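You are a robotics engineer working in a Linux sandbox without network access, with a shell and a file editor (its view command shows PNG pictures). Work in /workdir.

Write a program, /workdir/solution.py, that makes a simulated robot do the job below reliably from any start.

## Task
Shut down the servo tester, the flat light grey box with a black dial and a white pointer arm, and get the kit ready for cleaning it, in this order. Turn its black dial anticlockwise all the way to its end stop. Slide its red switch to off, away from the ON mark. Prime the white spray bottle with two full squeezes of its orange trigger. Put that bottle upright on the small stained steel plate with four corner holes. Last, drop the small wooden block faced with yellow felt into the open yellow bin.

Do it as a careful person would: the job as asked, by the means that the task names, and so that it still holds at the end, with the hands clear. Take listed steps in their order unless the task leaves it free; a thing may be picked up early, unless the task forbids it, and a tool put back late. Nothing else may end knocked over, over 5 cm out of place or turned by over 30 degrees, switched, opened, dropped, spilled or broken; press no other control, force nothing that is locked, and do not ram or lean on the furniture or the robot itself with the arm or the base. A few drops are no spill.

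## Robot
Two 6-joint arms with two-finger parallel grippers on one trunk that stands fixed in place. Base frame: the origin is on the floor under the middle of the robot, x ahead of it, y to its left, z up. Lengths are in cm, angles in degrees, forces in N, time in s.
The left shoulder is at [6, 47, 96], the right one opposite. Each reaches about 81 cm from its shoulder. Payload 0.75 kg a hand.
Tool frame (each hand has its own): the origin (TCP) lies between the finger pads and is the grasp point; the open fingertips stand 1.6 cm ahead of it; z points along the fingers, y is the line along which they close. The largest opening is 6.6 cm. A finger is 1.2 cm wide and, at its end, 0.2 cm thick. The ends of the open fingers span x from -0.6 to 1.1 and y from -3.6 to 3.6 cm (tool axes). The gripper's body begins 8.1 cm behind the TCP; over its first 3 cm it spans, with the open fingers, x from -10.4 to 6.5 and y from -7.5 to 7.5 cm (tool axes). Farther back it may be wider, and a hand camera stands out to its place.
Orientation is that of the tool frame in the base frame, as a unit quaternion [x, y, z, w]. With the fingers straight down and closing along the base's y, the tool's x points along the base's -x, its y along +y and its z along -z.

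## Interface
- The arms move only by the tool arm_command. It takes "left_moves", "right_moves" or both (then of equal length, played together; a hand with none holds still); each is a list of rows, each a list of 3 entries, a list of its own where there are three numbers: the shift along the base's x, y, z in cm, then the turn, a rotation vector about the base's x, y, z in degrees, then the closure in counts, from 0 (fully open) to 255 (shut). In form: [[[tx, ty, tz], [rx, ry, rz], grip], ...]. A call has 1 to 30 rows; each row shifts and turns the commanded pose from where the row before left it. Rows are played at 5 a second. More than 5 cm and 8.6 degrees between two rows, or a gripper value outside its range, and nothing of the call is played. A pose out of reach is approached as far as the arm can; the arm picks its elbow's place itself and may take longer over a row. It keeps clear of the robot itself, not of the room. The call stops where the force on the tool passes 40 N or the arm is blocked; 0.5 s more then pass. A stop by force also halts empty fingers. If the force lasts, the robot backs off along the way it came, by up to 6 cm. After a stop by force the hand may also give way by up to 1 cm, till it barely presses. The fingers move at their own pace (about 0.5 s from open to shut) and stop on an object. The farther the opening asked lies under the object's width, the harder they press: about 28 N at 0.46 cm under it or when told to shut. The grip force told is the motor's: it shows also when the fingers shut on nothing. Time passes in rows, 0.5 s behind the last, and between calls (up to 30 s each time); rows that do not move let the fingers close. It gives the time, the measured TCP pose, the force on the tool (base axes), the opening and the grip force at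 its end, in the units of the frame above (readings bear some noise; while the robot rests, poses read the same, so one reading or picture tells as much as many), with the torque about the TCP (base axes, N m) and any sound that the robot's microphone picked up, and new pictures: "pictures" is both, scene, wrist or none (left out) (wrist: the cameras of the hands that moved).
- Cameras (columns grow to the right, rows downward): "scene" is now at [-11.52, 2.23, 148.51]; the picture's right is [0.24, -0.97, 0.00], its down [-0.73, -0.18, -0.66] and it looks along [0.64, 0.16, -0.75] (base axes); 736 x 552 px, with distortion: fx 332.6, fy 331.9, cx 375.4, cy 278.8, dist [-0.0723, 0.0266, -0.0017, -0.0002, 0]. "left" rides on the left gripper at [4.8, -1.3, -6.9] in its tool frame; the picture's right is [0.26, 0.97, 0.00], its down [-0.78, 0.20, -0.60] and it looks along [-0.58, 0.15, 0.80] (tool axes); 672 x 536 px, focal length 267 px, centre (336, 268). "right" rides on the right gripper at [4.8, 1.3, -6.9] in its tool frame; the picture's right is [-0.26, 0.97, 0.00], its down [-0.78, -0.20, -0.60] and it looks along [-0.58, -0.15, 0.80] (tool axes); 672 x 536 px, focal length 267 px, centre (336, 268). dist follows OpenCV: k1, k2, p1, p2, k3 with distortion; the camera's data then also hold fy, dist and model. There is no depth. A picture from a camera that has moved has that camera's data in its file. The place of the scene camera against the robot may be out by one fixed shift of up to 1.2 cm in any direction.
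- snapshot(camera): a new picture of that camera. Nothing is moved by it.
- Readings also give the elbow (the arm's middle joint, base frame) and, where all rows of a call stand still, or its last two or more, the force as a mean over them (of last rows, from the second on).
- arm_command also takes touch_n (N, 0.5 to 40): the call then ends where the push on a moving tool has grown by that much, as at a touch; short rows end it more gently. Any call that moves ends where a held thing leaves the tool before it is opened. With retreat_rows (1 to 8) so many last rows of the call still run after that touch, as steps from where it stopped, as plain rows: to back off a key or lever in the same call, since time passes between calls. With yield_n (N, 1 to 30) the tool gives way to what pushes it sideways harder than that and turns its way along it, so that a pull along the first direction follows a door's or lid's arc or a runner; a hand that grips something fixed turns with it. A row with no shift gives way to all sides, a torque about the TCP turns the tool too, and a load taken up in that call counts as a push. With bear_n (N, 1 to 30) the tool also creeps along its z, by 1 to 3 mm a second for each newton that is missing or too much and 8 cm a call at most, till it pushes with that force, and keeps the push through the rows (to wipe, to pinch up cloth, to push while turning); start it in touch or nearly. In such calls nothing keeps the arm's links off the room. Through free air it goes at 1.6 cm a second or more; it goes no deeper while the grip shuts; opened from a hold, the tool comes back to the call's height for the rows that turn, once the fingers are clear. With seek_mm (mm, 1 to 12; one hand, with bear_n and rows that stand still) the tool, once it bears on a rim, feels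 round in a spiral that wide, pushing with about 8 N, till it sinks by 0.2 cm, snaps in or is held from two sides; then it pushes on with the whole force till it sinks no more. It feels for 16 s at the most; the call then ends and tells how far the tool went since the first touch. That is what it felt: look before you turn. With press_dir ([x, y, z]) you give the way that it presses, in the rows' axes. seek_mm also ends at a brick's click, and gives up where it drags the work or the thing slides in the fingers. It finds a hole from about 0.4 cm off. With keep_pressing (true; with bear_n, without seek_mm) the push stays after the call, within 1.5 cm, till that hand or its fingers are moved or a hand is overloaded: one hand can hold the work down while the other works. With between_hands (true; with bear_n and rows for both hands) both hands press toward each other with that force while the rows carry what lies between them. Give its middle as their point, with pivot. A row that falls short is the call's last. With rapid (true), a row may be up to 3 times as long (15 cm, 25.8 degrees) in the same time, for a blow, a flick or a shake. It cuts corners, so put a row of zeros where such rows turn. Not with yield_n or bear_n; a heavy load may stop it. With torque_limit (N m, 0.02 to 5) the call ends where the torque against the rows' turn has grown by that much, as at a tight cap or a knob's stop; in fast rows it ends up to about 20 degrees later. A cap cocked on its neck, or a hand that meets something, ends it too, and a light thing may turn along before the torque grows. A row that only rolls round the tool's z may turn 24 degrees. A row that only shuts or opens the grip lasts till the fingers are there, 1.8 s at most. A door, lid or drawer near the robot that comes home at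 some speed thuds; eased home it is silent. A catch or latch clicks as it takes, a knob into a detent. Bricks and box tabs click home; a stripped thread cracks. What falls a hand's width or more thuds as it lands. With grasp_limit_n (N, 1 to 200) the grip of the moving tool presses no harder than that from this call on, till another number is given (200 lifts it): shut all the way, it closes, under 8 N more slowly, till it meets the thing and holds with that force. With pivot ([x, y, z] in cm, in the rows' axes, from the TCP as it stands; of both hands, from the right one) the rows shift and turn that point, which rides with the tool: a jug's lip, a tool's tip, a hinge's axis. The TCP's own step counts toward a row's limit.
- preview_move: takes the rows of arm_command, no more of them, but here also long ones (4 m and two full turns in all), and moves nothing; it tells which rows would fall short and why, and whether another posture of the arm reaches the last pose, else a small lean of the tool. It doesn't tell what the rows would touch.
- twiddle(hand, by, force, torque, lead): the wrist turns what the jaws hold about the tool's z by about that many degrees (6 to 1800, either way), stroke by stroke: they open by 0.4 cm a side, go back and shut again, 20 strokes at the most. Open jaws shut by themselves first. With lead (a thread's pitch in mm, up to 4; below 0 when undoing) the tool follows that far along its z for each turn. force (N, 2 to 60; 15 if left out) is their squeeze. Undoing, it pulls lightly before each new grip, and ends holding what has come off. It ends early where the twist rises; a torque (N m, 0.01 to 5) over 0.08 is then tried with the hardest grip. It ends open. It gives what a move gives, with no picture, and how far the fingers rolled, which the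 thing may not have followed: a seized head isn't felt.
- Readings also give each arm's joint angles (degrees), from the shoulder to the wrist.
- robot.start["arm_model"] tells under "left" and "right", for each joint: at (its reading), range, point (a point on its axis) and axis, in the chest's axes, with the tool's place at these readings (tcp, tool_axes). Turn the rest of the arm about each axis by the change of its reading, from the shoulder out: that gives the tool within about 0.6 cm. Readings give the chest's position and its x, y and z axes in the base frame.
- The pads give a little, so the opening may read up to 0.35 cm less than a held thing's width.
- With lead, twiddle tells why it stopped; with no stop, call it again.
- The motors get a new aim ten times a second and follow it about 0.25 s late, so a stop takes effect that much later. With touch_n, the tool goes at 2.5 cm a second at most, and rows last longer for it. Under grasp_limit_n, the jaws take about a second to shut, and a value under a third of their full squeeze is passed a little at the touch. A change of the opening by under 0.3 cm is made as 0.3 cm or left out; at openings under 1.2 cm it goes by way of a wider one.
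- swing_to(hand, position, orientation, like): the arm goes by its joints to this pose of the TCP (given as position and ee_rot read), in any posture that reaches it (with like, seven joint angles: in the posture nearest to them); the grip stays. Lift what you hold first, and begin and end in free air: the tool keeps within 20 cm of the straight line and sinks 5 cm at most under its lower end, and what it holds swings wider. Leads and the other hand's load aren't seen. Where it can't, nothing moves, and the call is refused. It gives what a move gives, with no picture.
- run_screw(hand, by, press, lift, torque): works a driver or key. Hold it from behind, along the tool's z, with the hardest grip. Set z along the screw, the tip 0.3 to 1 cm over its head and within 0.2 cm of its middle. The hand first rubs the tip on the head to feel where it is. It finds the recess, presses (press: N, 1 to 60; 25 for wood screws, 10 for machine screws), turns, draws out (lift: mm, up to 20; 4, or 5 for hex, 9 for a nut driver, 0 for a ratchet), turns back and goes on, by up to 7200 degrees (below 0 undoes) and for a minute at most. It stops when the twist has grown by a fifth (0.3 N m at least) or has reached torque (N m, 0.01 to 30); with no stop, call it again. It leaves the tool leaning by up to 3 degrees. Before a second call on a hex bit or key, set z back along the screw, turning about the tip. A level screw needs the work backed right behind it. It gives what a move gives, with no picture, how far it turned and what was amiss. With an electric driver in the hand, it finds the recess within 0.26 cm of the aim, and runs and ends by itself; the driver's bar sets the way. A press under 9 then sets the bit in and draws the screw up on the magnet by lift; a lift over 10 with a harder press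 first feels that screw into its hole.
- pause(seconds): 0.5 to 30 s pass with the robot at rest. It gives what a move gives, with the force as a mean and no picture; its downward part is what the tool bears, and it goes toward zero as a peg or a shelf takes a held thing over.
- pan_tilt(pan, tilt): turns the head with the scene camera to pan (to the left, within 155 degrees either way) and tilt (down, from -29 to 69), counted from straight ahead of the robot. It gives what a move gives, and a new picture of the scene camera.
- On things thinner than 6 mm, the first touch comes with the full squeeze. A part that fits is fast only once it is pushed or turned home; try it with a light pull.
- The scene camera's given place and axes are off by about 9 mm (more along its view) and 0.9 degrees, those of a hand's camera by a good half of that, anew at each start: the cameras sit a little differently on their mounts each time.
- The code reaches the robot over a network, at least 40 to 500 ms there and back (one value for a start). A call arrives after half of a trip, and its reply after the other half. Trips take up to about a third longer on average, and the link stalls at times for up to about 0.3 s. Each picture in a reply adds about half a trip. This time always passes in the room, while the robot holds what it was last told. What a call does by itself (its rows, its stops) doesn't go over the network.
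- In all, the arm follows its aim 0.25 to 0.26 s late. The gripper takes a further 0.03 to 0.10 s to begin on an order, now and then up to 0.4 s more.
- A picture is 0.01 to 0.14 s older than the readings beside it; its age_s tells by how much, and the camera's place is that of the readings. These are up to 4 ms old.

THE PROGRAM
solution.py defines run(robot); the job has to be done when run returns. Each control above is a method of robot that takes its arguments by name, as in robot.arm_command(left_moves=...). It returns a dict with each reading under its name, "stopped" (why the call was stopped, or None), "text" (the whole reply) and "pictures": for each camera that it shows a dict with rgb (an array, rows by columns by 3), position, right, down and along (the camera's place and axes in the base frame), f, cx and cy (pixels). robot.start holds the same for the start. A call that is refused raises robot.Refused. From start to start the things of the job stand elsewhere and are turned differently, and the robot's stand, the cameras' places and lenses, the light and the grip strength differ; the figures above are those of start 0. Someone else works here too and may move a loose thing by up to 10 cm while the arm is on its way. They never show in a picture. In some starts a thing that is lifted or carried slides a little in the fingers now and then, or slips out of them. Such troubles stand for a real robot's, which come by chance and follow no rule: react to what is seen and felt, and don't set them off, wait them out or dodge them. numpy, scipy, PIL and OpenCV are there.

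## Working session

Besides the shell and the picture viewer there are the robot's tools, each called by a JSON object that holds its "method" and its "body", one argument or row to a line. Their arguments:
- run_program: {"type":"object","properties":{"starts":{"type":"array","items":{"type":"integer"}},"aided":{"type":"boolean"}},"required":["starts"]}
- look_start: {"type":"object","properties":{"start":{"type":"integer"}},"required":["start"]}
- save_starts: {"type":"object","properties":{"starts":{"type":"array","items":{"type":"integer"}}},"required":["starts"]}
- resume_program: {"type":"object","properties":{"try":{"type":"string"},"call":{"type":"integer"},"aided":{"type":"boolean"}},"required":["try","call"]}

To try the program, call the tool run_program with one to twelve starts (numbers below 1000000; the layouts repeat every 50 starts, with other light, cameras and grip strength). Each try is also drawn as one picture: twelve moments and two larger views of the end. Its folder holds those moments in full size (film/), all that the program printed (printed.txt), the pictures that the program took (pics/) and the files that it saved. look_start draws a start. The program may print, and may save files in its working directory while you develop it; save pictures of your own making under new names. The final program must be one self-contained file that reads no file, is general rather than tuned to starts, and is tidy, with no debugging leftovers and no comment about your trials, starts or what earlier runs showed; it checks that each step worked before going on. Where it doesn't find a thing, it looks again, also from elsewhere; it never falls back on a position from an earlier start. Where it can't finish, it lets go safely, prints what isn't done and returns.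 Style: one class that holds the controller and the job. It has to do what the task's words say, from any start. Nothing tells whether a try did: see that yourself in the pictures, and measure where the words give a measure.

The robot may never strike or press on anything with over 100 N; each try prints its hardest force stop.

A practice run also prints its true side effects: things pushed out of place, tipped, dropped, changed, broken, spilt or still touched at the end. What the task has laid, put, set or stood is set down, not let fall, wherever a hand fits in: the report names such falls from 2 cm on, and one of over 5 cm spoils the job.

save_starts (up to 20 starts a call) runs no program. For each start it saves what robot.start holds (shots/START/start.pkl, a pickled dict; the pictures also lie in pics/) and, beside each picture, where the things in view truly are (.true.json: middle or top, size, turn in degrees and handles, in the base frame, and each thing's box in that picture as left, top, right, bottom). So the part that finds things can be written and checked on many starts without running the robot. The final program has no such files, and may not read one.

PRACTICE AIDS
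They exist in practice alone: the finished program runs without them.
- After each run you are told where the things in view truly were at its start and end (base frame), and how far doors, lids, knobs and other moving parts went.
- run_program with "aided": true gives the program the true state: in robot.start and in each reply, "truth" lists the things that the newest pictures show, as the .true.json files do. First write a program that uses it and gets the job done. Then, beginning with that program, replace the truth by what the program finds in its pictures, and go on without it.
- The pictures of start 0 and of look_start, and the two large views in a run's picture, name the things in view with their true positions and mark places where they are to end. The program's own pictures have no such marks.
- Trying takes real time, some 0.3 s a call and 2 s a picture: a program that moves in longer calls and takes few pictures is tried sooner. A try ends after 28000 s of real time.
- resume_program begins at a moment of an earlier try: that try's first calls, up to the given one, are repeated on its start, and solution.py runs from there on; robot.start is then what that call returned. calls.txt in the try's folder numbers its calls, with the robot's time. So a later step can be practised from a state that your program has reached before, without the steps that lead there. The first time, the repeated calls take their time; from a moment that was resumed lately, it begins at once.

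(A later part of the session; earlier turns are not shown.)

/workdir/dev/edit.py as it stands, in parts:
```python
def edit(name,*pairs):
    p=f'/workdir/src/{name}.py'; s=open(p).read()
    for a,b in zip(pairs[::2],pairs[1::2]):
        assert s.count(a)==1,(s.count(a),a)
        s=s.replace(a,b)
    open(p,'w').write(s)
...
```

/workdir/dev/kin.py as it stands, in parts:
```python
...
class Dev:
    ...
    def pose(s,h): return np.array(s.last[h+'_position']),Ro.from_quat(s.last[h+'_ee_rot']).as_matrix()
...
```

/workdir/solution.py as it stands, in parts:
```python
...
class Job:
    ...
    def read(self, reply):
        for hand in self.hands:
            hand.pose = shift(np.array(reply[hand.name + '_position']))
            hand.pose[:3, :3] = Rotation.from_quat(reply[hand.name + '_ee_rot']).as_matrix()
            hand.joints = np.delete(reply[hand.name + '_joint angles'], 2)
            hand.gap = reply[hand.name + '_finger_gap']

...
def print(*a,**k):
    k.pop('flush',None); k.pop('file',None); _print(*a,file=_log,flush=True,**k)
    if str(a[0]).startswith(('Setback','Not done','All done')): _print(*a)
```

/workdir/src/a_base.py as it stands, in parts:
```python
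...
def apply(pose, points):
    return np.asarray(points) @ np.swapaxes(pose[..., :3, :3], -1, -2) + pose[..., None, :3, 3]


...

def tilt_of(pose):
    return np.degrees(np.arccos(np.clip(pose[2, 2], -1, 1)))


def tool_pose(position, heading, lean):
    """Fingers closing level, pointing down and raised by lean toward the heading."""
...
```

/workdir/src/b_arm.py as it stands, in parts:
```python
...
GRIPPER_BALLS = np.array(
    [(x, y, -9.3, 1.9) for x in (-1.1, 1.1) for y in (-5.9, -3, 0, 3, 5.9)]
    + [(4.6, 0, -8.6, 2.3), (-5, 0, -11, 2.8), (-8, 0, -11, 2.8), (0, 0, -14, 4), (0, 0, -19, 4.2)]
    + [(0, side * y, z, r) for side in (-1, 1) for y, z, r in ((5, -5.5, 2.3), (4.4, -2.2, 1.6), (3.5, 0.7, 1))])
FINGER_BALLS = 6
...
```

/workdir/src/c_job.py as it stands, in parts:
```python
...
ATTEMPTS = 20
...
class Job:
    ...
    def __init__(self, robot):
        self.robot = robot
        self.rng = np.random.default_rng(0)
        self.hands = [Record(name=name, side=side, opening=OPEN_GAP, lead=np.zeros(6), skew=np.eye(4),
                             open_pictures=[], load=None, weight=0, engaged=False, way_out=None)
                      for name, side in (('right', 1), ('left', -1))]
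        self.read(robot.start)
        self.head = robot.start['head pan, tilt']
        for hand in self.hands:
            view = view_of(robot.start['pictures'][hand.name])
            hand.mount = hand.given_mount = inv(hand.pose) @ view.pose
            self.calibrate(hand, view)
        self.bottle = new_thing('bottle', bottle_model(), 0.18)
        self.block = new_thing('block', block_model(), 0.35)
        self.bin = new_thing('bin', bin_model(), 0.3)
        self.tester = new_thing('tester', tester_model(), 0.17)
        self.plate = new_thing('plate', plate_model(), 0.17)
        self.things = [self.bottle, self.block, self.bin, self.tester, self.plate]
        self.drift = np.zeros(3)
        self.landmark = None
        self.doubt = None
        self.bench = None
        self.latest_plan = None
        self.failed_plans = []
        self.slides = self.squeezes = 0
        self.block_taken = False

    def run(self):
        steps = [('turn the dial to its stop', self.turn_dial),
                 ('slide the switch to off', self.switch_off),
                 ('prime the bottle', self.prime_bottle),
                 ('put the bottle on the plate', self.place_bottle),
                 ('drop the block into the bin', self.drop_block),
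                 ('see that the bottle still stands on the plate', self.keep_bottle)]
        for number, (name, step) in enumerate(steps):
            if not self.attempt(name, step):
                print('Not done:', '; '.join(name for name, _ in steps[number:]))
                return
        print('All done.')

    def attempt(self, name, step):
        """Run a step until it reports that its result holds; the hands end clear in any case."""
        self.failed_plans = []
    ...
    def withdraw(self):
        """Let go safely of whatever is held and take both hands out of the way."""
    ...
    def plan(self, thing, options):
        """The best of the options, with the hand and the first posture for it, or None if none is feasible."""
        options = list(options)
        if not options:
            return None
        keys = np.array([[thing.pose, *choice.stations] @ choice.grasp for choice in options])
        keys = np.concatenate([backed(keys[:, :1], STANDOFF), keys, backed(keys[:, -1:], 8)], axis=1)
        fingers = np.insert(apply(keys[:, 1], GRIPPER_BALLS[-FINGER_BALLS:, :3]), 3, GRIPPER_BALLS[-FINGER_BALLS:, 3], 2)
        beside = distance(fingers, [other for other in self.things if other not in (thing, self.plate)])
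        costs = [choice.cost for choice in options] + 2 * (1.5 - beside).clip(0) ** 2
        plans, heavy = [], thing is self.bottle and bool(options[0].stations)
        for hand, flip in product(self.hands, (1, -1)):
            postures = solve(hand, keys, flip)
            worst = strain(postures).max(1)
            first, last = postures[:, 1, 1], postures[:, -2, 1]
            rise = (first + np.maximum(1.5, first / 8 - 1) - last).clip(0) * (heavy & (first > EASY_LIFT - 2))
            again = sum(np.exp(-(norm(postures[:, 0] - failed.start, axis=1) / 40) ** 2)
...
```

```bash
cd /workdir && cat src/d_steps.py; cat build.sh
```

```text
    # ------------------------------------------------------------ carrying

    def plan_bottle(self, goals):
        """Take the bottle by its neck, clear of the trigger, to one of the goals (cost, pose)."""
        start, options = self.bottle.pose, []
        grasps = [*product(range(-90, 91, 15), (60, 75, 88)), *product((170, 180, -170), [88])]
        for (heading, lean), (cost, goal) in product(grasps, goals):
            grasp = grasp_at((0, 0, NECK_Z), heading, lean, 0.2)
            if all(abs(bearing((pose @ grasp)[:2, 2])) < 115 for pose in (start, goal)):
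                options.append(option(cost + abs(lean - 80) / 40 + (heading / 180) ** 2, grasp,
                                      raised(start, HOVER), raised(goal, HOVER), goal))
        return self.plan(self.bottle, options)

    def plan_block(self, goals, askew=(0,)):
        """Take the block from above, across its width, to one of the goals (cost, pose)."""
        start, options = self.block.pose, []
        grasps = [(lean / 60 + (angle / 15) ** 2,
                   grasp_at((0, 0, BLOCK_GRIP_Z + (lean > 50) * 0.3), side + angle, lean, 0.6))
                  for side, angle, lean in product((0, 180), askew, (0, 15, 30, 40, 48, 56))]
        for (cost, goal), detour in product(goals, (0, 8)):
            stations = raised(start, HOVER), shift(-detour, 0, 4) @ between(start, goal, 0.4), raised(goal, 5), goal
            options += [option(cost + effort + detour / 20, grasp, *stations) for effort, grasp in grasps]
        return self.plan(self.block, options)

    def pick_up(self, plan):
        """Grasp the bottle or the block."""
        bottle = plan.thing is self.bottle
        opening = 4.8 if bottle and abs(plan.grasp[0, 1]) > 0.6 else OPEN_GAP
        least, most = (1.7, 3.3) if bottle else (3.4, 5.9)
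        self.approach(plan, opening)
        hand, thing = plan.hand, plan.thing
        self.close_in(plan)
        self.pinch(hand, 200, least, most)
        hand.weight = BOTTLE_WEIGHT * bottle
        hand.load = Record(thing=thing, grasp=inv(thing.pose) @ hand.pose @ hand.skew, planned=plan.grasp,
                           origin=thing.pose, height=thing.pose[2, 3], opening=opening, least=least)

    def carry(self, hand, *stations, pace=1.5):
        """Move what the hand holds through the stations, and see that it is still held."""
        load = hand.load
        try:
            self.move(hand, *(station @ load.grasp for station in stations), pace=pace)
        finally:
            load.thing.pose = hand.pose @ hand.skew @ inv(load.grasp)
        if hand.gap < load.least:
            raise RuntimeError(f'the {load.thing.name} has slipped out')

    def lift(self, hand, level):
        """Raise what the hand holds till it truly is that high above where it stood."""
        load = hand.load
        goal = raised(load.thing.pose, load.height + level - load.thing.pose[2, 3])
        for _ in range(3):
            if load.thing.pose[2, 3] < goal[2, 3] - 0.4:
                self.carry(hand, goal, pace=0.8)

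    def bring(self, hand, goal):
        """Carry to the goal, or to that place but turned a little; gives the pose that was taken.

        The joints' friction can pass for a stop, so it is tried once more, higher and slower.
        """
        try:
            self.lift(hand, HOVER)
            stations = self.route(hand, goal)
            self.carry(hand, *stations)
        except RuntimeError:
            if hand.gap < hand.load.least:
                raise
            self.lift(hand, HOVER + 1.3)
            stations = self.route(hand, raised(goal, 1))
            stations.append(raised(stations[-1], -1))
            self.carry(hand, *stations, pace=0.7)
        return stations[-1]

    def route(self, hand, goal):
        """Stations that take what the hand holds to the goal, as low as the things on the way allow."""
        load = hand.load
        thing, start, routes = load.thing, load.thing.pose, []
        others = [other for other in self.things if other not in (thing, self.plate)]
        way = goal[:3, 3] - start[:3, 3]
        side = np.cross(way, (0, 0, 1)) / max(norm(way[:2]), 1e-3)
        turns = (0, -7, 7, -15, 15, -25, 25)
        for level, aside, angle in product(BENCH_Z + np.array([0, 5.5, 8]), (0, -4, 4, -8, 8, -13, 13), turns):
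            end = about(goal[:3, 3], turn('z', angle)) @ goal
            stations = [raised(pose, max(0, level - pose[2, 3]))
                        for pose in (start, shift(aside * side) @ between(start, end, 0.5), end)] + [end]
            postures = self.course(hand, [station @ load.grasp for station in stations], 3)
            path = links(hand, postures)[1] @ hand.skew @ inv(load.grasp)
            miss = norm(step_between(path[-1], end)[0])
            if smooth(postures) and miss < 3:
                room = min(distance(corners(thing, path), others).min(), self.clearance(hand, postures, thing))
                cost = (level - BENCH_Z) / 3 + abs(aside) / 10 + abs(angle) / 12 + miss ** 2
                routes.append((cost + max(0, 3 - room) ** 2 + strain(postures).max() ** 6, stations))
        if not routes:
            raise RuntimeError('no way to carry it there')
        return min(routes, key=lambda route: route[0])[1]

    def transfer(self, plan):
        """Pick the thing up and set it down at the plan's last station."""
        self.pick_up(plan)
        hand, goal = plan.hand, shift(self.drift - plan.drift) @ plan.stations[-1]
        goal = raised(self.bring(hand, raised(goal, HOVER)), -HOVER)
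        self.look_at_load(hand)
        for level in (1.8, 1.2):
            self.carry(hand, raised(goal, level), pace=0.8)
        self.set_down(hand, goal)

    # ------------------------------------------------------------ making room

    def is_bare(self, points):
        view = self.bench.view
        return sample(self.bench.likeness, project(view, apply(inv(view.pose), points))) > 0.1

    def is_free(self, thing, pose, margin):
        """Whether the thing could stand there on the bare bench, with a margin round its foot."""
        points = corners(thing, np.eye(4))[:, :3]
        rim = points[points[:, 2] < 1] * (1, 1, 0)
        rim = rim * (1 + margin / norm(rim, axis=1, keepdims=True))
        foot = apply(pose, np.vstack([rim, 0.7 * rim, 0.35 * rim]))
        bare = self.is_bare(foot) | (norm(foot - thing.pose[:3, 3], axis=1) < 5.5)
        others = [other for other in self.things if other is not thing]
        return bare.mean() > 0.98 and distance(np.insert(foot, 3, 0.5, axis=1), others) > 0

    def removals(self, thing):
        """Plans for carrying the thing to free places."""
        spots = bench_grid(1.5)
        away = norm(spots - thing.pose[:3, 3], axis=1)
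        spots = spots[(away < 28) & (self.is_bare(spots) | (away < 3))]
        goals = (shift(self.rng.choice(spots)) @ turn('z', bearing(thing.pose[:2, 0]) + change)
                 for change in self.rng.uniform(-100, 100, 5000))
        for goal in islice((goal for goal in goals if self.is_free(thing, goal, 1.8)), 700):
            goal = [(norm(goal - thing.pose) / 30, goal)]
            yield self.plan_bottle(goal) if thing is self.bottle else self.plan_block(goal, (0, -12, 12, -22, 22))

    def make_room(self, planner, *movers):
        """If the planner's plan is awkward or missing, move one of the movers so that it gets better.

        Tells whether something was moved.
        """
        plan = planner()
        limit = plan.cost if plan else np.inf
        for mover in movers:
            if limit < AWKWARD or mover.merit < mover.sure:
                continue
            ways = []
            for first in self.removals(mover):
                second = first and first.cost < limit and self.suppose(mover, first.stations[-1], planner)
                if second and first.cost + second.cost < limit:
                    ways.append((first.cost + second.cost, first))
                if len(ways) == 14:
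                    break
            if ways:
                self.transfer(min(ways, key=lambda way: way[0])[1])
                return True
        return False

    # ------------------------------------------------------------ the steps
    # A step gives True once it has seen its result, and else is run again.

    def plan_dial(self):
        return self.plan(self.tester, [
            option(lean / 50 + (stroke < 90), grasp_at(DIAL, heading, lean, 0.75),
                   *(self.tester.pose @ about(DIAL, turn('z', share * stroke)) for share in (0.5, 1)))
            for heading, lean, stroke in product(range(-180, 180, 15), (0, 12, 24, 36), (90, 46))])

    def turn_dial(self):
        self.survey(self.tester, self.bottle)
        if self.make_room(self.plan_dial, self.bottle):
            return False
        plan = required(self.plan_dial())
        view = self.approach(plan, 4.2)
        hand, tester = plan.hand, self.tester
        mark = dial_mark(view, inv(view.pose) @ tester.pose)
        if mark is None:
            raise RuntimeError('the mark on the dial does not show')
        stroke = min(bearing((inv(plan.origin) @ plan.stations[-1])[:2, 0]), max(wrap(DIAL_STOP - mark), 0) + 9)
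        self.close_in(plan)
        self.pinch(hand, 8, 1.7, 2.7)
        # The hand's skew stems from the arm and doesn't turn with the wrist, so it is put down to the tester.
        held = inv(tester.pose) @ hand.pose @ hand.skew
        tester.pose, hand.skew = hand.pose @ inv(held), np.eye(4)
        arc = [tester.pose @ about(DIAL, turn('z', angle)) @ held for angle in np.linspace(0, stroke, 19)]
        # The tester is light: pressed down, it stays put while the dial turns.
        self.move(hand, *(raised(pose, -1) for pose in arc), raised(arc[-1], -0.5), pace=4)
        self.grip(hand, 4.2)
        self.move(hand, backed(hand.pose @ hand.skew, 4))
        self.grip(hand, OPEN_GAP)
        self.doubt[6:, 6:] += HAND_DOUBT
        view = self.look(hand, tester, (0.5, 0.5, 0, 0, 0, 4))
        mark = dial_mark(view, inv(view.pose) @ tester.pose)
        return mark is not None and abs(mark - DIAL_STOP) < 5

    def plan_switch(self):
        """Pinch the knob squarely, as the tester turns into line with the fingers."""
        knob, options = np.r_[SWITCH_ON[:2], SWITCH_TOP], []
        for side, askew, lean in product(range(0, 360, 90), (0, -8, 8), (0, 12, 24, 36)):
            depth = 1.6 - (0.38 - 0.5 * np.sin(np.radians(lean))) / np.cos(np.radians(lean))
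            options.append(option(lean / 50 + abs(askew) / 8, grasp_at(knob, side + askew, lean, depth),
                                  self.tester.pose @ shift(-SWITCH_TRAVEL)))
        return self.plan(self.tester, options)

    def switch_off(self):
        self.survey(self.tester, self.bottle)
        if self.make_room(self.plan_switch, self.bottle):
            return False
        plan = required(self.plan_switch())
        view = self.approach(plan, 3.2)
        hand, tester = plan.hand, self.tester
        slid = switch_travel(view, inv(view.pose) @ tester.pose, self.rng) or 0.0
        if slid < 0.85 * SWITCH_TRAVEL:
            plan.grasp = shift(-slid) @ plan.grasp
            self.close_in(plan)
            self.pinch(hand, 200, 0.7, 2.1)
            start, toward_on = hand.pose @ hand.skew, tester.pose[:3, 0]
            if self.slides:
                # A slide that fails drags the whole tester along; it is pushed back first.
                start = shift((slid + 1.2) * toward_on) @ start
                self.move(hand, start, pace=0.3)
                tester.pose, slid = shift(1.2 * toward_on) @ tester.pose, 0.0
            self.slides += 1
            end = shift((slid - SWITCH_TRAVEL - 0.4) * toward_on) @ start
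            self.move(hand, start, start, start, end, pace=0.3, press=min(6 + 3 * self.slides, 15))
            self.move(hand, end)
            self.grip(hand, 3.2)
            self.move(hand, backed(hand.pose @ hand.skew, 4))
        self.grip(hand, OPEN_GAP)
        tester.parts = tester_model(SWITCH_TRAVEL)
        view = self.look(hand, tester, (0.5, 0.5, 0, 0, 0, 4))
        slid = switch_travel(view, inv(view.pose) @ tester.pose, self.rng) or 0.0
        tester.parts = tester_model(slid)
        if slid < 0.85 * SWITCH_TRAVEL:
            raise RuntimeError('the switch is not at off')
        return True

    def plan_trigger(self):
        """Span neck and trigger from the side, with the fingers' upper edges at TRIGGER_TOP."""
        options = []
        for side, lean in product((-90, 90), (55, 65, 75, 88)):
            edge = (1 + 0.6 * np.cos(np.radians(lean))) / np.sin(np.radians(lean))
            grasp = grasp_at((TRIGGER_OPEN, 0, TRIGGER_TOP - edge), side, lean, 0.4)
            if abs(bearing((self.bottle.pose @ grasp)[:2, 2])) < 115:
                options.append(option(abs(lean - 85) / 25, grasp))
        return self.plan(self.bottle, options)

    def prime_bottle(self):
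        bottle = self.bottle
        self.survey(bottle)
        if self.make_room(self.plan_trigger, bottle):
            return False
        plan = required(self.plan_trigger())
        # The open fingers barely clear neck and trigger. They come in below the collar, nearer to the round
        # neck than to the flat trigger, and they leave below the trigger, centred on the neck.
        grasp, aside = plan.grasp, (0.15, 0.35, 0)[len(self.failed_plans) % 3]
        plan.grasp = shift(aside, 0, -0.45) @ grasp
        self.approach(plan, OPEN_GAP)
        hand, start, forward = plan.hand, bottle.pose @ grasp, bottle.pose[:3, 0]
        self.close_in(plan)
        hand.way_out = shift(-0.2, 0, -1.7) @ grasp, shift(-TRIGGER_OPEN, 0, -2.4) @ grasp
        self.settle(hand, start)
        stages = [shift(share * (TRIGGER_SHUT - TRIGGER_OPEN) * forward) @ start for share in (0.1, 0.5, 1, 1, 1)]
        while self.squeezes < 2:
            heard = self.move(hand, *stages, openings=[5.7, 5.1, 4.4, 0, 0])
            full = 'click' in heard or 4 < hand.gap < 4.9
            self.squeezes += full
            self.move(hand, *stages[1::-1], start, openings=[5.1, 5.7, OPEN_GAP])
            if not full:
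                raise RuntimeError('the trigger did not go all the way')
            self.settle(hand, start, 0.2)
        return True

    def on_plate(self, tolerance):
        if self.plate.pose is None or self.bottle.pose is None:
            return False
        return norm((self.bottle.pose - self.plate.pose)[:2, 3]) < tolerance

    def plan_placing(self):
        centre, own, goals = self.plate.pose[:3, 3], bearing(self.bottle.pose[:2, 0]), []
        for change in range(-120, 121, 20):
            across = abs(wrap(own + change - bearing(self.plate.pose[:2, 0]), 180))
            goal = shift(centre[0], centre[1], BENCH_Z + PLATE_TOP) @ turn('z', own + change)
            if distance(corners(self.bottle, goal), [self.block]) > 0.5:
                goals.append((abs(change) / 150 + across / 150, goal))
        return self.plan_bottle(goals)

    def place_bottle(self):
        bottle, block = self.bottle, self.block
        # What the first survey finds only from a hand, the second one places more truly.
        for _ in range(2):
            self.survey(bottle, self.plate)
        if self.on_plate(2.2):
            return True
        if self.make_room(self.plan_placing, bottle, block):
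            return False
        plan = required(self.plan_placing())
        # On the plate the bottle may bar the way to the block; then the block is moved aside first.
        if not (self.bin.merit and not self.block_taken
                and self.make_room(lambda: self.suppose(bottle, plan.stations[-1], self.plan_drop), block)):
            self.transfer(plan)
        return False

    def keep_bottle(self):
        self.survey(self.bottle, self.plate)
        return self.on_plate(3) or self.place_bottle()

    def plan_drop(self):
        """Hold the block in the mouth of the bin, tipped if that eases the arm."""
        goals = []
        for side, skew, tip, pitch in product((0, 180), (0, -10, 10), (0, -14, 14, -28, 28), (0, -20, 20)):
            pose = turn('z', side + skew) @ about((0, 0, 1.85), turn('y', pitch) @ turn('x', tip))
            level = BIN_RIM + 2.1 - BLOCK_GRIP_Z + 2.7 * abs(np.sin(np.radians(tip)))
            goals.append(((abs(skew) + abs(tip) + abs(pitch)) / 20, self.bin.pose @ raised(pose, level)))
        return self.plan_block(goals)

    def sight_bin(self):
        """Whether the block was let go over the bin, doesn't lie beside it, and shows in it from near."""
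        block, box = self.block, self.bin
        if norm((block.pose - box.pose)[:2, 3]) > 9:
            return False
        self.survey(box)
        inside = norm((block.pose - box.pose)[:2, 3]) < 4
        if block.merit > (0 if inside else block.sure):
            return inside
        plan = self.plan(box, [option(lean / 50, grasp_at((0, 0, BIN_RIM), heading, lean, 0))
                               for heading, lean in product(range(0, 360, 30), (0, 20, 40))])
        view = self.approach(required(plan), OPEN_GAP, stops=[7])
        return bin_filled(view, inv(view.pose) @ box.pose, FELT_PALENESS)

    def drop_block(self):
        block, box = self.block, self.bin
        if self.block_taken and self.sight_bin():
            return True
        self.block_taken = False
        if not self.keep_bottle():
            return False
        self.survey(block, box)
        if self.make_room(self.plan_drop, block):
            return False
        plan = self.plan_drop()
        if not plan and self.make_room(self.plan_drop, self.bottle):
            return False
        in_bin = inv(box.pose) @ required(plan).stations[-1]
        self.pick_up(plan)
        hand = plan.hand
        self.block_taken = True
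        self.bring(hand, raised(box.pose @ in_bin, 5))
        self.look_at_load(hand)
        self.first_look(hand, box)
        # The fingers stay above the rim: opened inside the bin, they would jam in it.
        tool = in_bin @ hand.load.grasp
        tool = raised(tool, BIN_RIM + 1.1 - apply(tool, list(product((-0.6, 1.1), (-3, 3), [1.6])))[:, 2].min())
        self.settle(hand, raised(box.pose @ tool, 2), 0.25)
        self.look(hand, box)
        self.settle(hand, box.pose @ tool, 0.25)
        self.release(hand, 5.5)
        self.move(hand, raised(hand.pose @ hand.skew, 4))
        self.grip(hand, OPEN_GAP)
        block.pose, block.merit = box.pose, 0.0
        view = self.look(hand, box, (0.5, 0.5, 0, 0, 0, 4), least_score=0.4)
        return bin_filled(view, inv(view.pose) @ box.pose, WOOD_PALENESS)


def run(robot):
    Job(robot).run()
#!/bin/bash
cd /workdir
python - "$@" <<'PY'
import sys
r=lambda n:open(f'/workdir/src/{n}.py').read()
s=r('a_base')+'\n\n'+r('b_arm')+'\n\n'+r('c_job')+'\n'+r('d_steps')
if sys.argv[1:2]==['dev']:
    h=open('/workdir/dev/hook.py').read().replace('ONLY = []','ONLY = %r'%sys.argv[2:])
    s+=h+"\n\n_print=print\n_log=open('log.txt','w')\ndef print(*a,**k):\n    k.pop('flush',None); k.pop('file',None); _print(*a,file=_log,flush=True,**k)\n    if str(a[0]).startswith(('Setback','Not done','All done')): _print(*a)\n"
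open('/workdir/solution.py','w').write(s); compile(s,'s','exec'); print(len(s.splitlines()),'lines')
PY
```

```bash
cd /workdir && ls runs/038_start78; sed -n '38,48p;64,72p;94,102p' runs/038_start78/calls.txt | cut -c1-400; cat dev/hook.py
```

```text
calls.txt
film
film.png
log.txt
looks.png
pics
printed.txt
solution.py
38 45.7 s snapshot
39 46.9 s arm_command
40 47.9 s arm_command
41 48.8 s arm_command
42 49.9 s pause
43 52.1 s arm_command
44 52.9 s arm_command
45 53.9 s arm_command
46 54.9 s arm_command
47 55.9 s arm_command
48 56.0 s snapshot
64 73.1 s arm_command
65 73.9 s arm_command
66 74.9 s arm_command
67 76.0 s pause
68 77.4 s arm_command
69 78.6 s arm_command
70 79.6 s arm_command
71 81.7 s arm_command
72 83.1 s swing_to
94 103.1 s arm_command
95 104.1 s arm_command
96 105.2 s pause
97 106.6 s arm_command
98 108.8 s arm_command
99 109.6 s arm_command
100 110.6 s arm_command
101 111.6 s arm_command
102 112.6 s arm_command


import sys, time, json, traceback
sys.path.insert(0, '/workdir/dev')
import lib
np.set_printoptions(linewidth=200, suppress=True, precision=2)
G = globals()
ONLY = []


class Spy:
    def __init__(s, robot):
        s.r = robot; s.start = robot.start; s.Refused = robot.Refused; s.truth = {}; s.n = 0; s.note(robot.start); s.time = 0
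    def note(s, r):
        for t in r.get('truth', []):
            o = s.truth.get(t['name'])
            if o and t['name'] in lib.NAMES.values() and 'centre' in t and norm(np.subtract(t['centre'], o['centre'])) > 0.8:
                print('      [%d] MOVED' % s.n, t['name'][-6:], np.round(o['centre'], 1), '>', np.round(t['centre'], 1), 'yaw', o.get('yaw'), '>', t.get('yaw'), t.get('tilt', ''))
            s.truth[t['name']] = t
        if 'left_force' in r: s.force = {h: r[h + '_force'] for h in ('left', 'right')}
        s.time = r.get('time', getattr(s, 'time', 0))
        return r
    def __getattr__(s, name):
        def f(**k):
            s.n += 1
            r = s.note(getattr(s.r, name)(**k))
            if 'heard' in r.get('text', ''): print('      [%d] heard' % s.n, r['text'].split('heard')[-1][:60].strip())
            if r.get('stopped'): print('      [%d] STOPPED' % s.n, r['stopped'], [(r[h + '_position'], r[h + '_force'], r[h + '_joint angles']) for h in ('left', 'right') if h + '_moves' in k or k.get('hand') == h])
            return r
        return f


class DevJob(Job):
    ims = []
    def say(s, *a): print('%5.1f [%d]' % (s.robot.time, s.robot.n), *a, flush=True)
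    def err(s, thing):
        if thing.pose is None: return '-'
        try: T = lib.true_pose(G, s.robot.truth, thing.name)
        except KeyError: return '(%.1f %.1f %.1f y%.0f t%.0f)' % (*thing.pose[:3, 3], bearing(thing.pose[:2, 0]), tilt_of(thing.pose))
        e = thing.pose[:3, 3] - T[:3, 3]
        return 'err(%.1f %.1f %.1f y%.0f t%.0f)' % (*e, wrap(bearing(thing.pose[:2, 0]) - bearing(T[:2, 0]), 360 if thing.name in ('bottle', 'tester') else 180), tilt_of(thing.pose))
    def attempt(s, name, step):
        if ONLY and not any(w in name for w in ONLY): return True
        def logged():
            s.say('==', name)
            r = step(); s.say('   ->', r); return r
        return super().attempt(name, logged)
    def survey(s, *needed):
        t = time.process_time()
        try: super().survey(*needed)
        finally: s.say('survey %.1fs' % (time.process_time() - t), ' '.join('%s %.2f %s' % (t.name, t.merit, s.err(t)) for t in s.things))
    def approach(s, p, *a, **k):
        if p:
            z = p.poses[1][:3, 2]
            s.say('plan', p.thing.name, p.hand.name, 'flip', p.flip, 'cost %.2f' % p.cost, 'heading %.0f lean %.0f' % (bearing(-p.poses[1][:2, 0] + z[:2]), 180 - tilt_of(p.poses[1])), p.start.round(), 'goal', p.stations[-1][:2, 3].round() if len(p.stations) else '')
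        return super().approach(p, *a, **k)
    def lift(s, hand, level):
        super().lift(hand, level); s.say('  lifted %.1f' % (hand.load.thing.pose[2, 3] - hand.load.height), 'gap', hand.gap)
    def make_room(s, *a):
        t = time.process_time(); r = super().make_room(*a)
        if r or time.process_time() - t > 3: s.say('ROOM', r, '%.0fs' % (time.process_time() - t))
        return r
    def settle(s, hand, goal, *a):
        try: super().settle(hand, goal, *a)
        except RuntimeError:
            want = solve(hand, goal @ inv(hand.skew), np.sign(hand.joints[4]))
            s.say('  SETTLE miss', step_between(hand.pose @ hand.skew, goal)[0], 'q', hand.joints, 'dq', want - hand.joints, 'lead', hand.lead, 'F', s.robot.force[hand.name]); raise
    def look(s, hand, thing, *a, **k):
        try: return super().look(hand, thing, *a, **k)
        finally:
            f, parts, view, place = LAST
            s.say('  look', thing.name, 'score %.2f seen %.2f' % (f.score, f.seen), s.err(thing), 'd', f.state[[0, 1, 2, 5]], 'skew', np.concatenate(step_between(np.eye(4), hand.skew)).round(1), 'mount', step_between(hand.given_mount, hand.mount)[0])
            s.keep(thing.name)
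    def keep(s, name):
        f, parts, view, place = LAST
        s.ims.append(lib.label(lib.draw(G, parts, view, place(f.state) if not hasattr(f, 'placed') else f.placed, 300, 25), '%d %s %.2f' % (s.robot.n, name, f.score)))
    def see_at_hand(s, hand, thing, *a):
        r = super().see_at_hand(hand, thing, *a); f = LAST[0]; s.say('  load score %.2f seen %.2f' % (f.score, f.seen), f.state.round(1), s.bot() if thing is s.bottle else ''); s.keep('load'); return r
    def bot(s):
        b, t = s.robot.truth.get(lib.NAMES['bottle']), s.robot.truth.get(lib.NAMES['bottle'] + ' trigger')
        return 'true %s yaw %s tilt %s' % (np.round(b['centre'], 1), b.get('yaw'), b.get('tilt')) if b else ''
    def close_in(s, plan):
        super().close_in(plan); m, r = step_between(plan.hand.pose @ plan.hand.skew, plan.thing.pose @ plan.grasp); s.say('  closed in, miss', m, r.round(1), s.bot() if plan.thing is s.bottle else '')
    def pinch(s, hand, *a):
        try: super().pinch(hand, *a)
        finally: s.say('  pinch gap', hand.gap)
    def move(s, hand, *goals, **k):
        r = super().move(hand, *goals, **k)
        if k.get('openings'): s.say('  squeeze gap', hand.gap, 'miss', (inv(goals[-1]) @ hand.pose @ hand.skew)[:3, 3].round(1), s.bot())
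        if hand.load and k.get('pace') != 0.5: s.say('  carried, miss', *step_between(goals[-1], hand.pose @ hand.skew), 'q', hand.joints[1:3], 'F', s.robot.force[hand.name])
        if k.get('pace') in (0.3, 0.5): s.say('  slow move miss', step_between(hand.pose @ hand.skew, goals[-1])[0], 'gap', hand.gap)
        return r


def _wrap(name):
    f = G[name]
    def g(*a, **k):
        r = f(*a, **k); print('        ', name, r); return r
    G[name] = g
for _n in ('dial_mark', 'switch_travel', 'bin_filled'): _wrap(_n)
_locate = locate
LAST = None
def locate(parts, view, place, cov, rng, effort=8):
    f = _locate(parts, view, place, cov, rng, effort)
    f.placed = place(f.state)
    v = Record(**vars(view))
    G['LAST'] = (f, parts, v, place)
    return f


def run(robot):
    job = DevJob(Spy(robot))
    try: job.run()
    except Exception: traceback.print_exc(file=sys.stdout); raise
    finally:
        if job.ims: lib.sheet(job.ims, 'looks.png', 6)
        print('cpu %.0f s' % time.process_time())
```

```bash
cd /workdir && ls runs | wc -l && ./build.sh && awk 'length>120{print FILENAME": "FNR": "length}' solution.py; python - <<'E'
import ast,re
s=open('/workdir/solution.py').read()
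t=ast.parse(s)
names=set()
for n in ast.walk(t):
    if isinstance(n,(ast.FunctionDef,ast.ClassDef)): names.add(n.name)
for n in t.body:
    if isinstance(n,ast.Assign):
        for x in ast.walk(n):
            if isinstance(x,ast.Name) and isinstance(x.ctx,ast.Store): names.add(x.id)
    if isinstance(n,(ast.Import,ast.ImportFrom)):
        for a in n.names: names.add(a.asname or a.name)
for n in sorted(names):
    c=len(re.findall(r'\b'+n+r'\b',s))
    if c<2: print('unused',n)
# unused locals
for f in ast.walk(t):
    if isinstance(f,ast.FunctionDef):
        st={x.id for x in ast.walk(f) if isinstance(x,ast.Name) and isinstance(x.ctx,ast.Store)}|{a.arg for a in f.args.args}
        ld={x.id for x in ast.walk(f) if isinstance(x,ast.Name) and isinstance(x.ctx,ast.Load)}
        u=st-ld-{'_','self'}
        if u: print(f.name,u)
E
python --version; grep -h "slipped\|left the tool" runs/*/log.txt | grep Setback | sed 's/(.*hand)//' | cut -c1-120 | sort | uniq -c | sort -rn | head -20
```

```text
99
1483 lines
solution.py: 1062: 121
unused __init__
unused tilt_of
Python 3.13.15
      5 Setback : the held thing left the tool; the commanded pose is now the measured one
```

```bash
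cd /workdir && ls runs | tr '\n' ' '; echo; grep -l "left the tool\|slipped" runs/*/log.txt runs/*/printed.txt | tr '\n' ' '; echo; for d in $(grep -l "left the tool\|slipped" runs/*/log.txt); do echo $d; grep -B6 -m1 "left the tool\|slipped" $d | cut -c1-170; done
```

```text
003_start3 004_start8 005_start25 006_start8 007_start3 007_start8 008_start8 009_start8 010_start1 010_start16 010_start2 010_start24 010_start5 010_start6 011_start0 012_start1 012_start2 012_start24 012_start5 013_start2 014_start2 015_start13 015_start16 015_start23 015_start24 015_start5 015_start9 016_start1 016_start2 016_start24 016_start3 016_start4 016_start5 017_start5 018_start5 019_start16 019_start2 019_start22 019_start24 019_start5 019_start9 020_start9 021_start9 022_start5 023_start22 024_start9 025_start9 026_start9 027_start9 028_start9 029_start16 029_start22 029_start24 029_start5 029_start9 030_start0 030_start16 030_start22 030_start24 030_start5 030_start7 031_start22 032_start10 032_start12 032_start14 032_start22 033_start13 033_start15 033_start19 033_start23 033_start24 033_start6 034_start13 034_start15 034_start19 034_start24 035_start13 035_start51 035_start52 035_start53 035_start54 035_start58 035_start59 035_start61 036_start52 036_start67 036_start68 036_start70 036_start71 036_start75 037_start13 037_start52 037_start59 038_start60 038_start67 038_start76 038_start77 038_start78 038_start79 
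runs/030_start0/log.txt runs/034_start13/log.txt runs/036_start68/log.txt runs/036_start71/log.txt runs/030_start0/printed.txt runs/034_start13/printed.txt runs/036_start68/printed.txt runs/036_start71/printed.txt 
runs/030_start0/log.txt
150.7 [128]   look block score 0.80 seen 1.00 err(0.7 0.2 -0.0 y2 t0) d [ 0.06  0.09 -0.   -0.25] skew [ 0.9 -0.4 -0.1  1.2  2.7  1. ] mount 0.95
153.0 [131]   look block score 0.68 seen 1.00 err(0.7 0.3 -0.0 y2 t0) d [0.   0.15 0.   0.34] skew [ 1.1 -0.6 -0.1  1.7  3.   1. ] mount 0.95
157.9 [136]   closed in, miss [-0.05  0.09 -0.05] [ 0.1 -0.   0.1]
160.6 [138]   pinch gap 4.42
162.0 [139]   carried, miss [ 0.01  0.07 -0.04] [ 0.12 -0.12  0.23] q [17.3 86.7] F [0.8, -1.2, -8.2]
162.0 [139]   lifted 2.5 gap 3.5
      [140] STOPPED stopped in row 1 (left hand): the held thing left the tool; the commanded pose is now the measured one [([37.9, 17.85, 95.83], [6.8, -5.8, 4.7], [41.0
runs/034_start13/log.txt
229.5 [163]   closed in, miss [-0.04 -0.06  0.05] [ 0.1 -0.   0.3] 
232.6 [165]   pinch gap 4.42
      [166] MOVED  block [51.8  9.8 91.9] > [51.7 10.  94.1] yaw -178.0 > -178.0 0
234.2 [166]   carried, miss [-0.04  0.14 -0.19] [ 0.4 -0.1 -0.1] q [32.  72.1] F [-2.2, 1.3, -9.0]
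234.2 [166]   lifted 2.3 gap 4.42
      [167] MOVED  block [51.7 10.  94.1] > [53.1 15.8 91.8] yaw -178.0 > -178.0 0
      [167] STOPPED stopped in row 7 (left hand): the held thing left the tool; the commanded pose is now the measured one [([51.68, 17.37, 97.55], [-2.5, 3.0, -2.6], [43
runs/036_start68/log.txt
177.7 [127]   look block score 0.66 seen 1.00 err(-0.2 -0.1 -0.0 y-3 t0) d [ 0.25 -0.14  0.   -0.45] skew [-0.7  0.1 -0.3 -0.2 -1.9 -0.2] mount [-0.35  0.5  -0.17]
179.7 [129]   look block score 0.65 seen 1.00 err(-0.3 -0.4 -0.0 y-4 t0) d [ 0.33 -0.03  0.01 -0.29] skew [-0.8  0.1 -0.2 -0.2 -2.5 -0.3] mount [-0.35  0.5  -0.17]
183.9 [132]   closed in, miss [-0.01  0.08  0.05] [ 0.1 -0.1  0.1] 
186.9 [134]   pinch gap 4.42
188.5 [135]   carried, miss [-0.01  0.07 -0.02] [ 0.37 -0.18 -0.16] q [16.  90.2] F [-0.3, 1.3, -9.3]
188.5 [135]   lifted 2.5 gap 4.52
      [136] STOPPED stopped in row 1 (left hand): the held thing left the tool; the commanded pose is now the measured one [([38.5, 17.61, 95.49], [6.3, -4.1, 2.7], [36.7
runs/036_start71/log.txt
 15.9 [11]   look tester score 0.55 seen 0.88 err(-0.7 0.1 -0.0 y-2 t0) d [ 0.43  0.27 -0.   -0.24] skew [-0.  -0.6 -0.   1.7  0.1  0. ] mount [-0.26  0.72  0.39]
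 19.9 [15]   look tester score 0.51 seen 0.79 err(-0.7 0.2 -0.0 y-1 t0) d [-0.01  0.11 -0.    0.3 ] skew [-0.  -0.7 -0.1  1.9  0.2  0.1] mount [-0.26  0.72  0.39]
 21.4 [17]   look tester score 0.50 seen 0.76 err(-0.7 0.2 -0.0 y-1 t0) d [ 0.01  0.03 -0.    0.09] skew [-0.1 -0.7 -0.1  1.9  0.2  0.1] mount [-0.26  0.72  0.39]
         dial_mark -19.5
 24.7 [20]   closed in, miss [-0.03  0.06  0.02] [-0.2  0.2  0.4] 
 27.8 [22]   pinch gap 2.35
      [23] STOPPED stopped in row 3 (right hand): the held thing left the tool; the commanded pose is now the measured one [([47.39, -36.41, 94.85], [-3.0, 0.4, -0.4], [1
```

```bash
cd /workdir && rm -rf src_v4 && cp -r src src_v4 && cat dev/edit.py | head -30 && python - <<'E'
import sys; sys.path.insert(0,'/workdir/dev')
from edit import edit
edit('a_base','''def tilt_of(pose):
    return np.degrees(np.arccos(np.clip(pose[2, 2], -1, 1)))


''','')
edit('c_job','''        fingers = np.insert(apply(keys[:, 1], GRIPPER_BALLS[-FINGER_BALLS:, :3]), 3, GRIPPER_BALLS[-FINGER_BALLS:, 3], 2)
''','''        balls = GRIPPER_BALLS[-FINGER_BALLS:]
        fingers = np.insert(apply(keys[:, 1], balls[:, :3]), 3, balls[:, 3], axis=-1)
''')
edit('c_job','''        self.failed_plans = []
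        for _ in range(ATTEMPTS):
            self.latest_plan = None
            try:
                self.withdraw()
                if step():
                    break
            except (RuntimeError, self.robot.Refused) as setback:
                print(f'Setback ({name}): {setback}')
                if self.latest_plan:
                    self.failed_plans.append(self.latest_plan)
        else:
            step = None
        try:
            self.withdraw()
        except (RuntimeError, self.robot.Refused) as setback:
            print(f'Setback (withdrawing): {setback}')
        return step is not None
''','''        self.failed_plans, done = [], False
        for number in range(ATTEMPTS + 3):
            self.latest_plan = None
            try:
                self.withdraw()
                if done or number >= ATTEMPTS:
                    break
                done = step()
            except (RuntimeError, ValueError, ArithmeticError, self.robot.Refused) as setback:
                print(f'Setback ({name}): {setback}')
                if self.latest_plan:
                    self.failed_plans.append(self.latest_plan)
        return done
''')
h=open('/workdir/dev/hook.py').read()
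h=h.replace("ONLY = []\n","ONLY = []\ndef tilt_of(pose): return np.degrees(np.arccos(np.clip(pose[2, 2], -1, 1)))\n",1)
open('/workdir/dev/hook.py','w').write(h)
E
grep -n "tilt_of" dev/*.py | head; ./build.sh dev
```

```text
def edit(name,*pairs):
    p=f'/workdir/src/{name}.py'; s=open(p).read()
    for a,b in zip(pairs[::2],pairs[1::2]):
        assert s.count(a)==1,(s.count(a),a)
        s=s.replace(a,b)
    open(p,'w').write(s)
def block(name,start,end,new):
    p=f'/workdir/src/{name}.py'; s=open(p).read(); assert s.count(start)==1,(s.count(start),start)
    a=s.index(start); b=s.index(end,a+1) if end else len(s)
    open(p,'w').write(s[:a]+new+s[b:])
dev/hook.py:9:def tilt_of(pose): return np.degrees(np.arccos(np.clip(pose[2, 2], -1, 1)))
dev/hook.py:40:        except KeyError: return '(%.1f %.1f %.1f y%.0f t%.0f)' % (*thing.pose[:3, 3], bearing(thing.pose[:2, 0]), tilt_of(thing.pose))
dev/hook.py:42:        return 'err(%.1f %.1f %.1f y%.0f t%.0f)' % (*e, wrap(bearing(thing.pose[:2, 0]) - bearing(T[:2, 0]), 360 if thing.name in ('bottle', 'tester') else 180), tilt_of(thing.pose))
dev/hook.py:56:            s.say('plan', p.thing.name, p.hand.name, 'flip', p.flip, 'cost %.2f' % p.cost, 'heading %.0f lean %.0f' % (bearing(-p.poses[1][:2, 0] + z[:2]), 180 - tilt_of(p.poses[1])), p.start.round(), 'goal', p.stations[-1][:2, 3].round() if len(p.stations) else '')
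1600 lines
```

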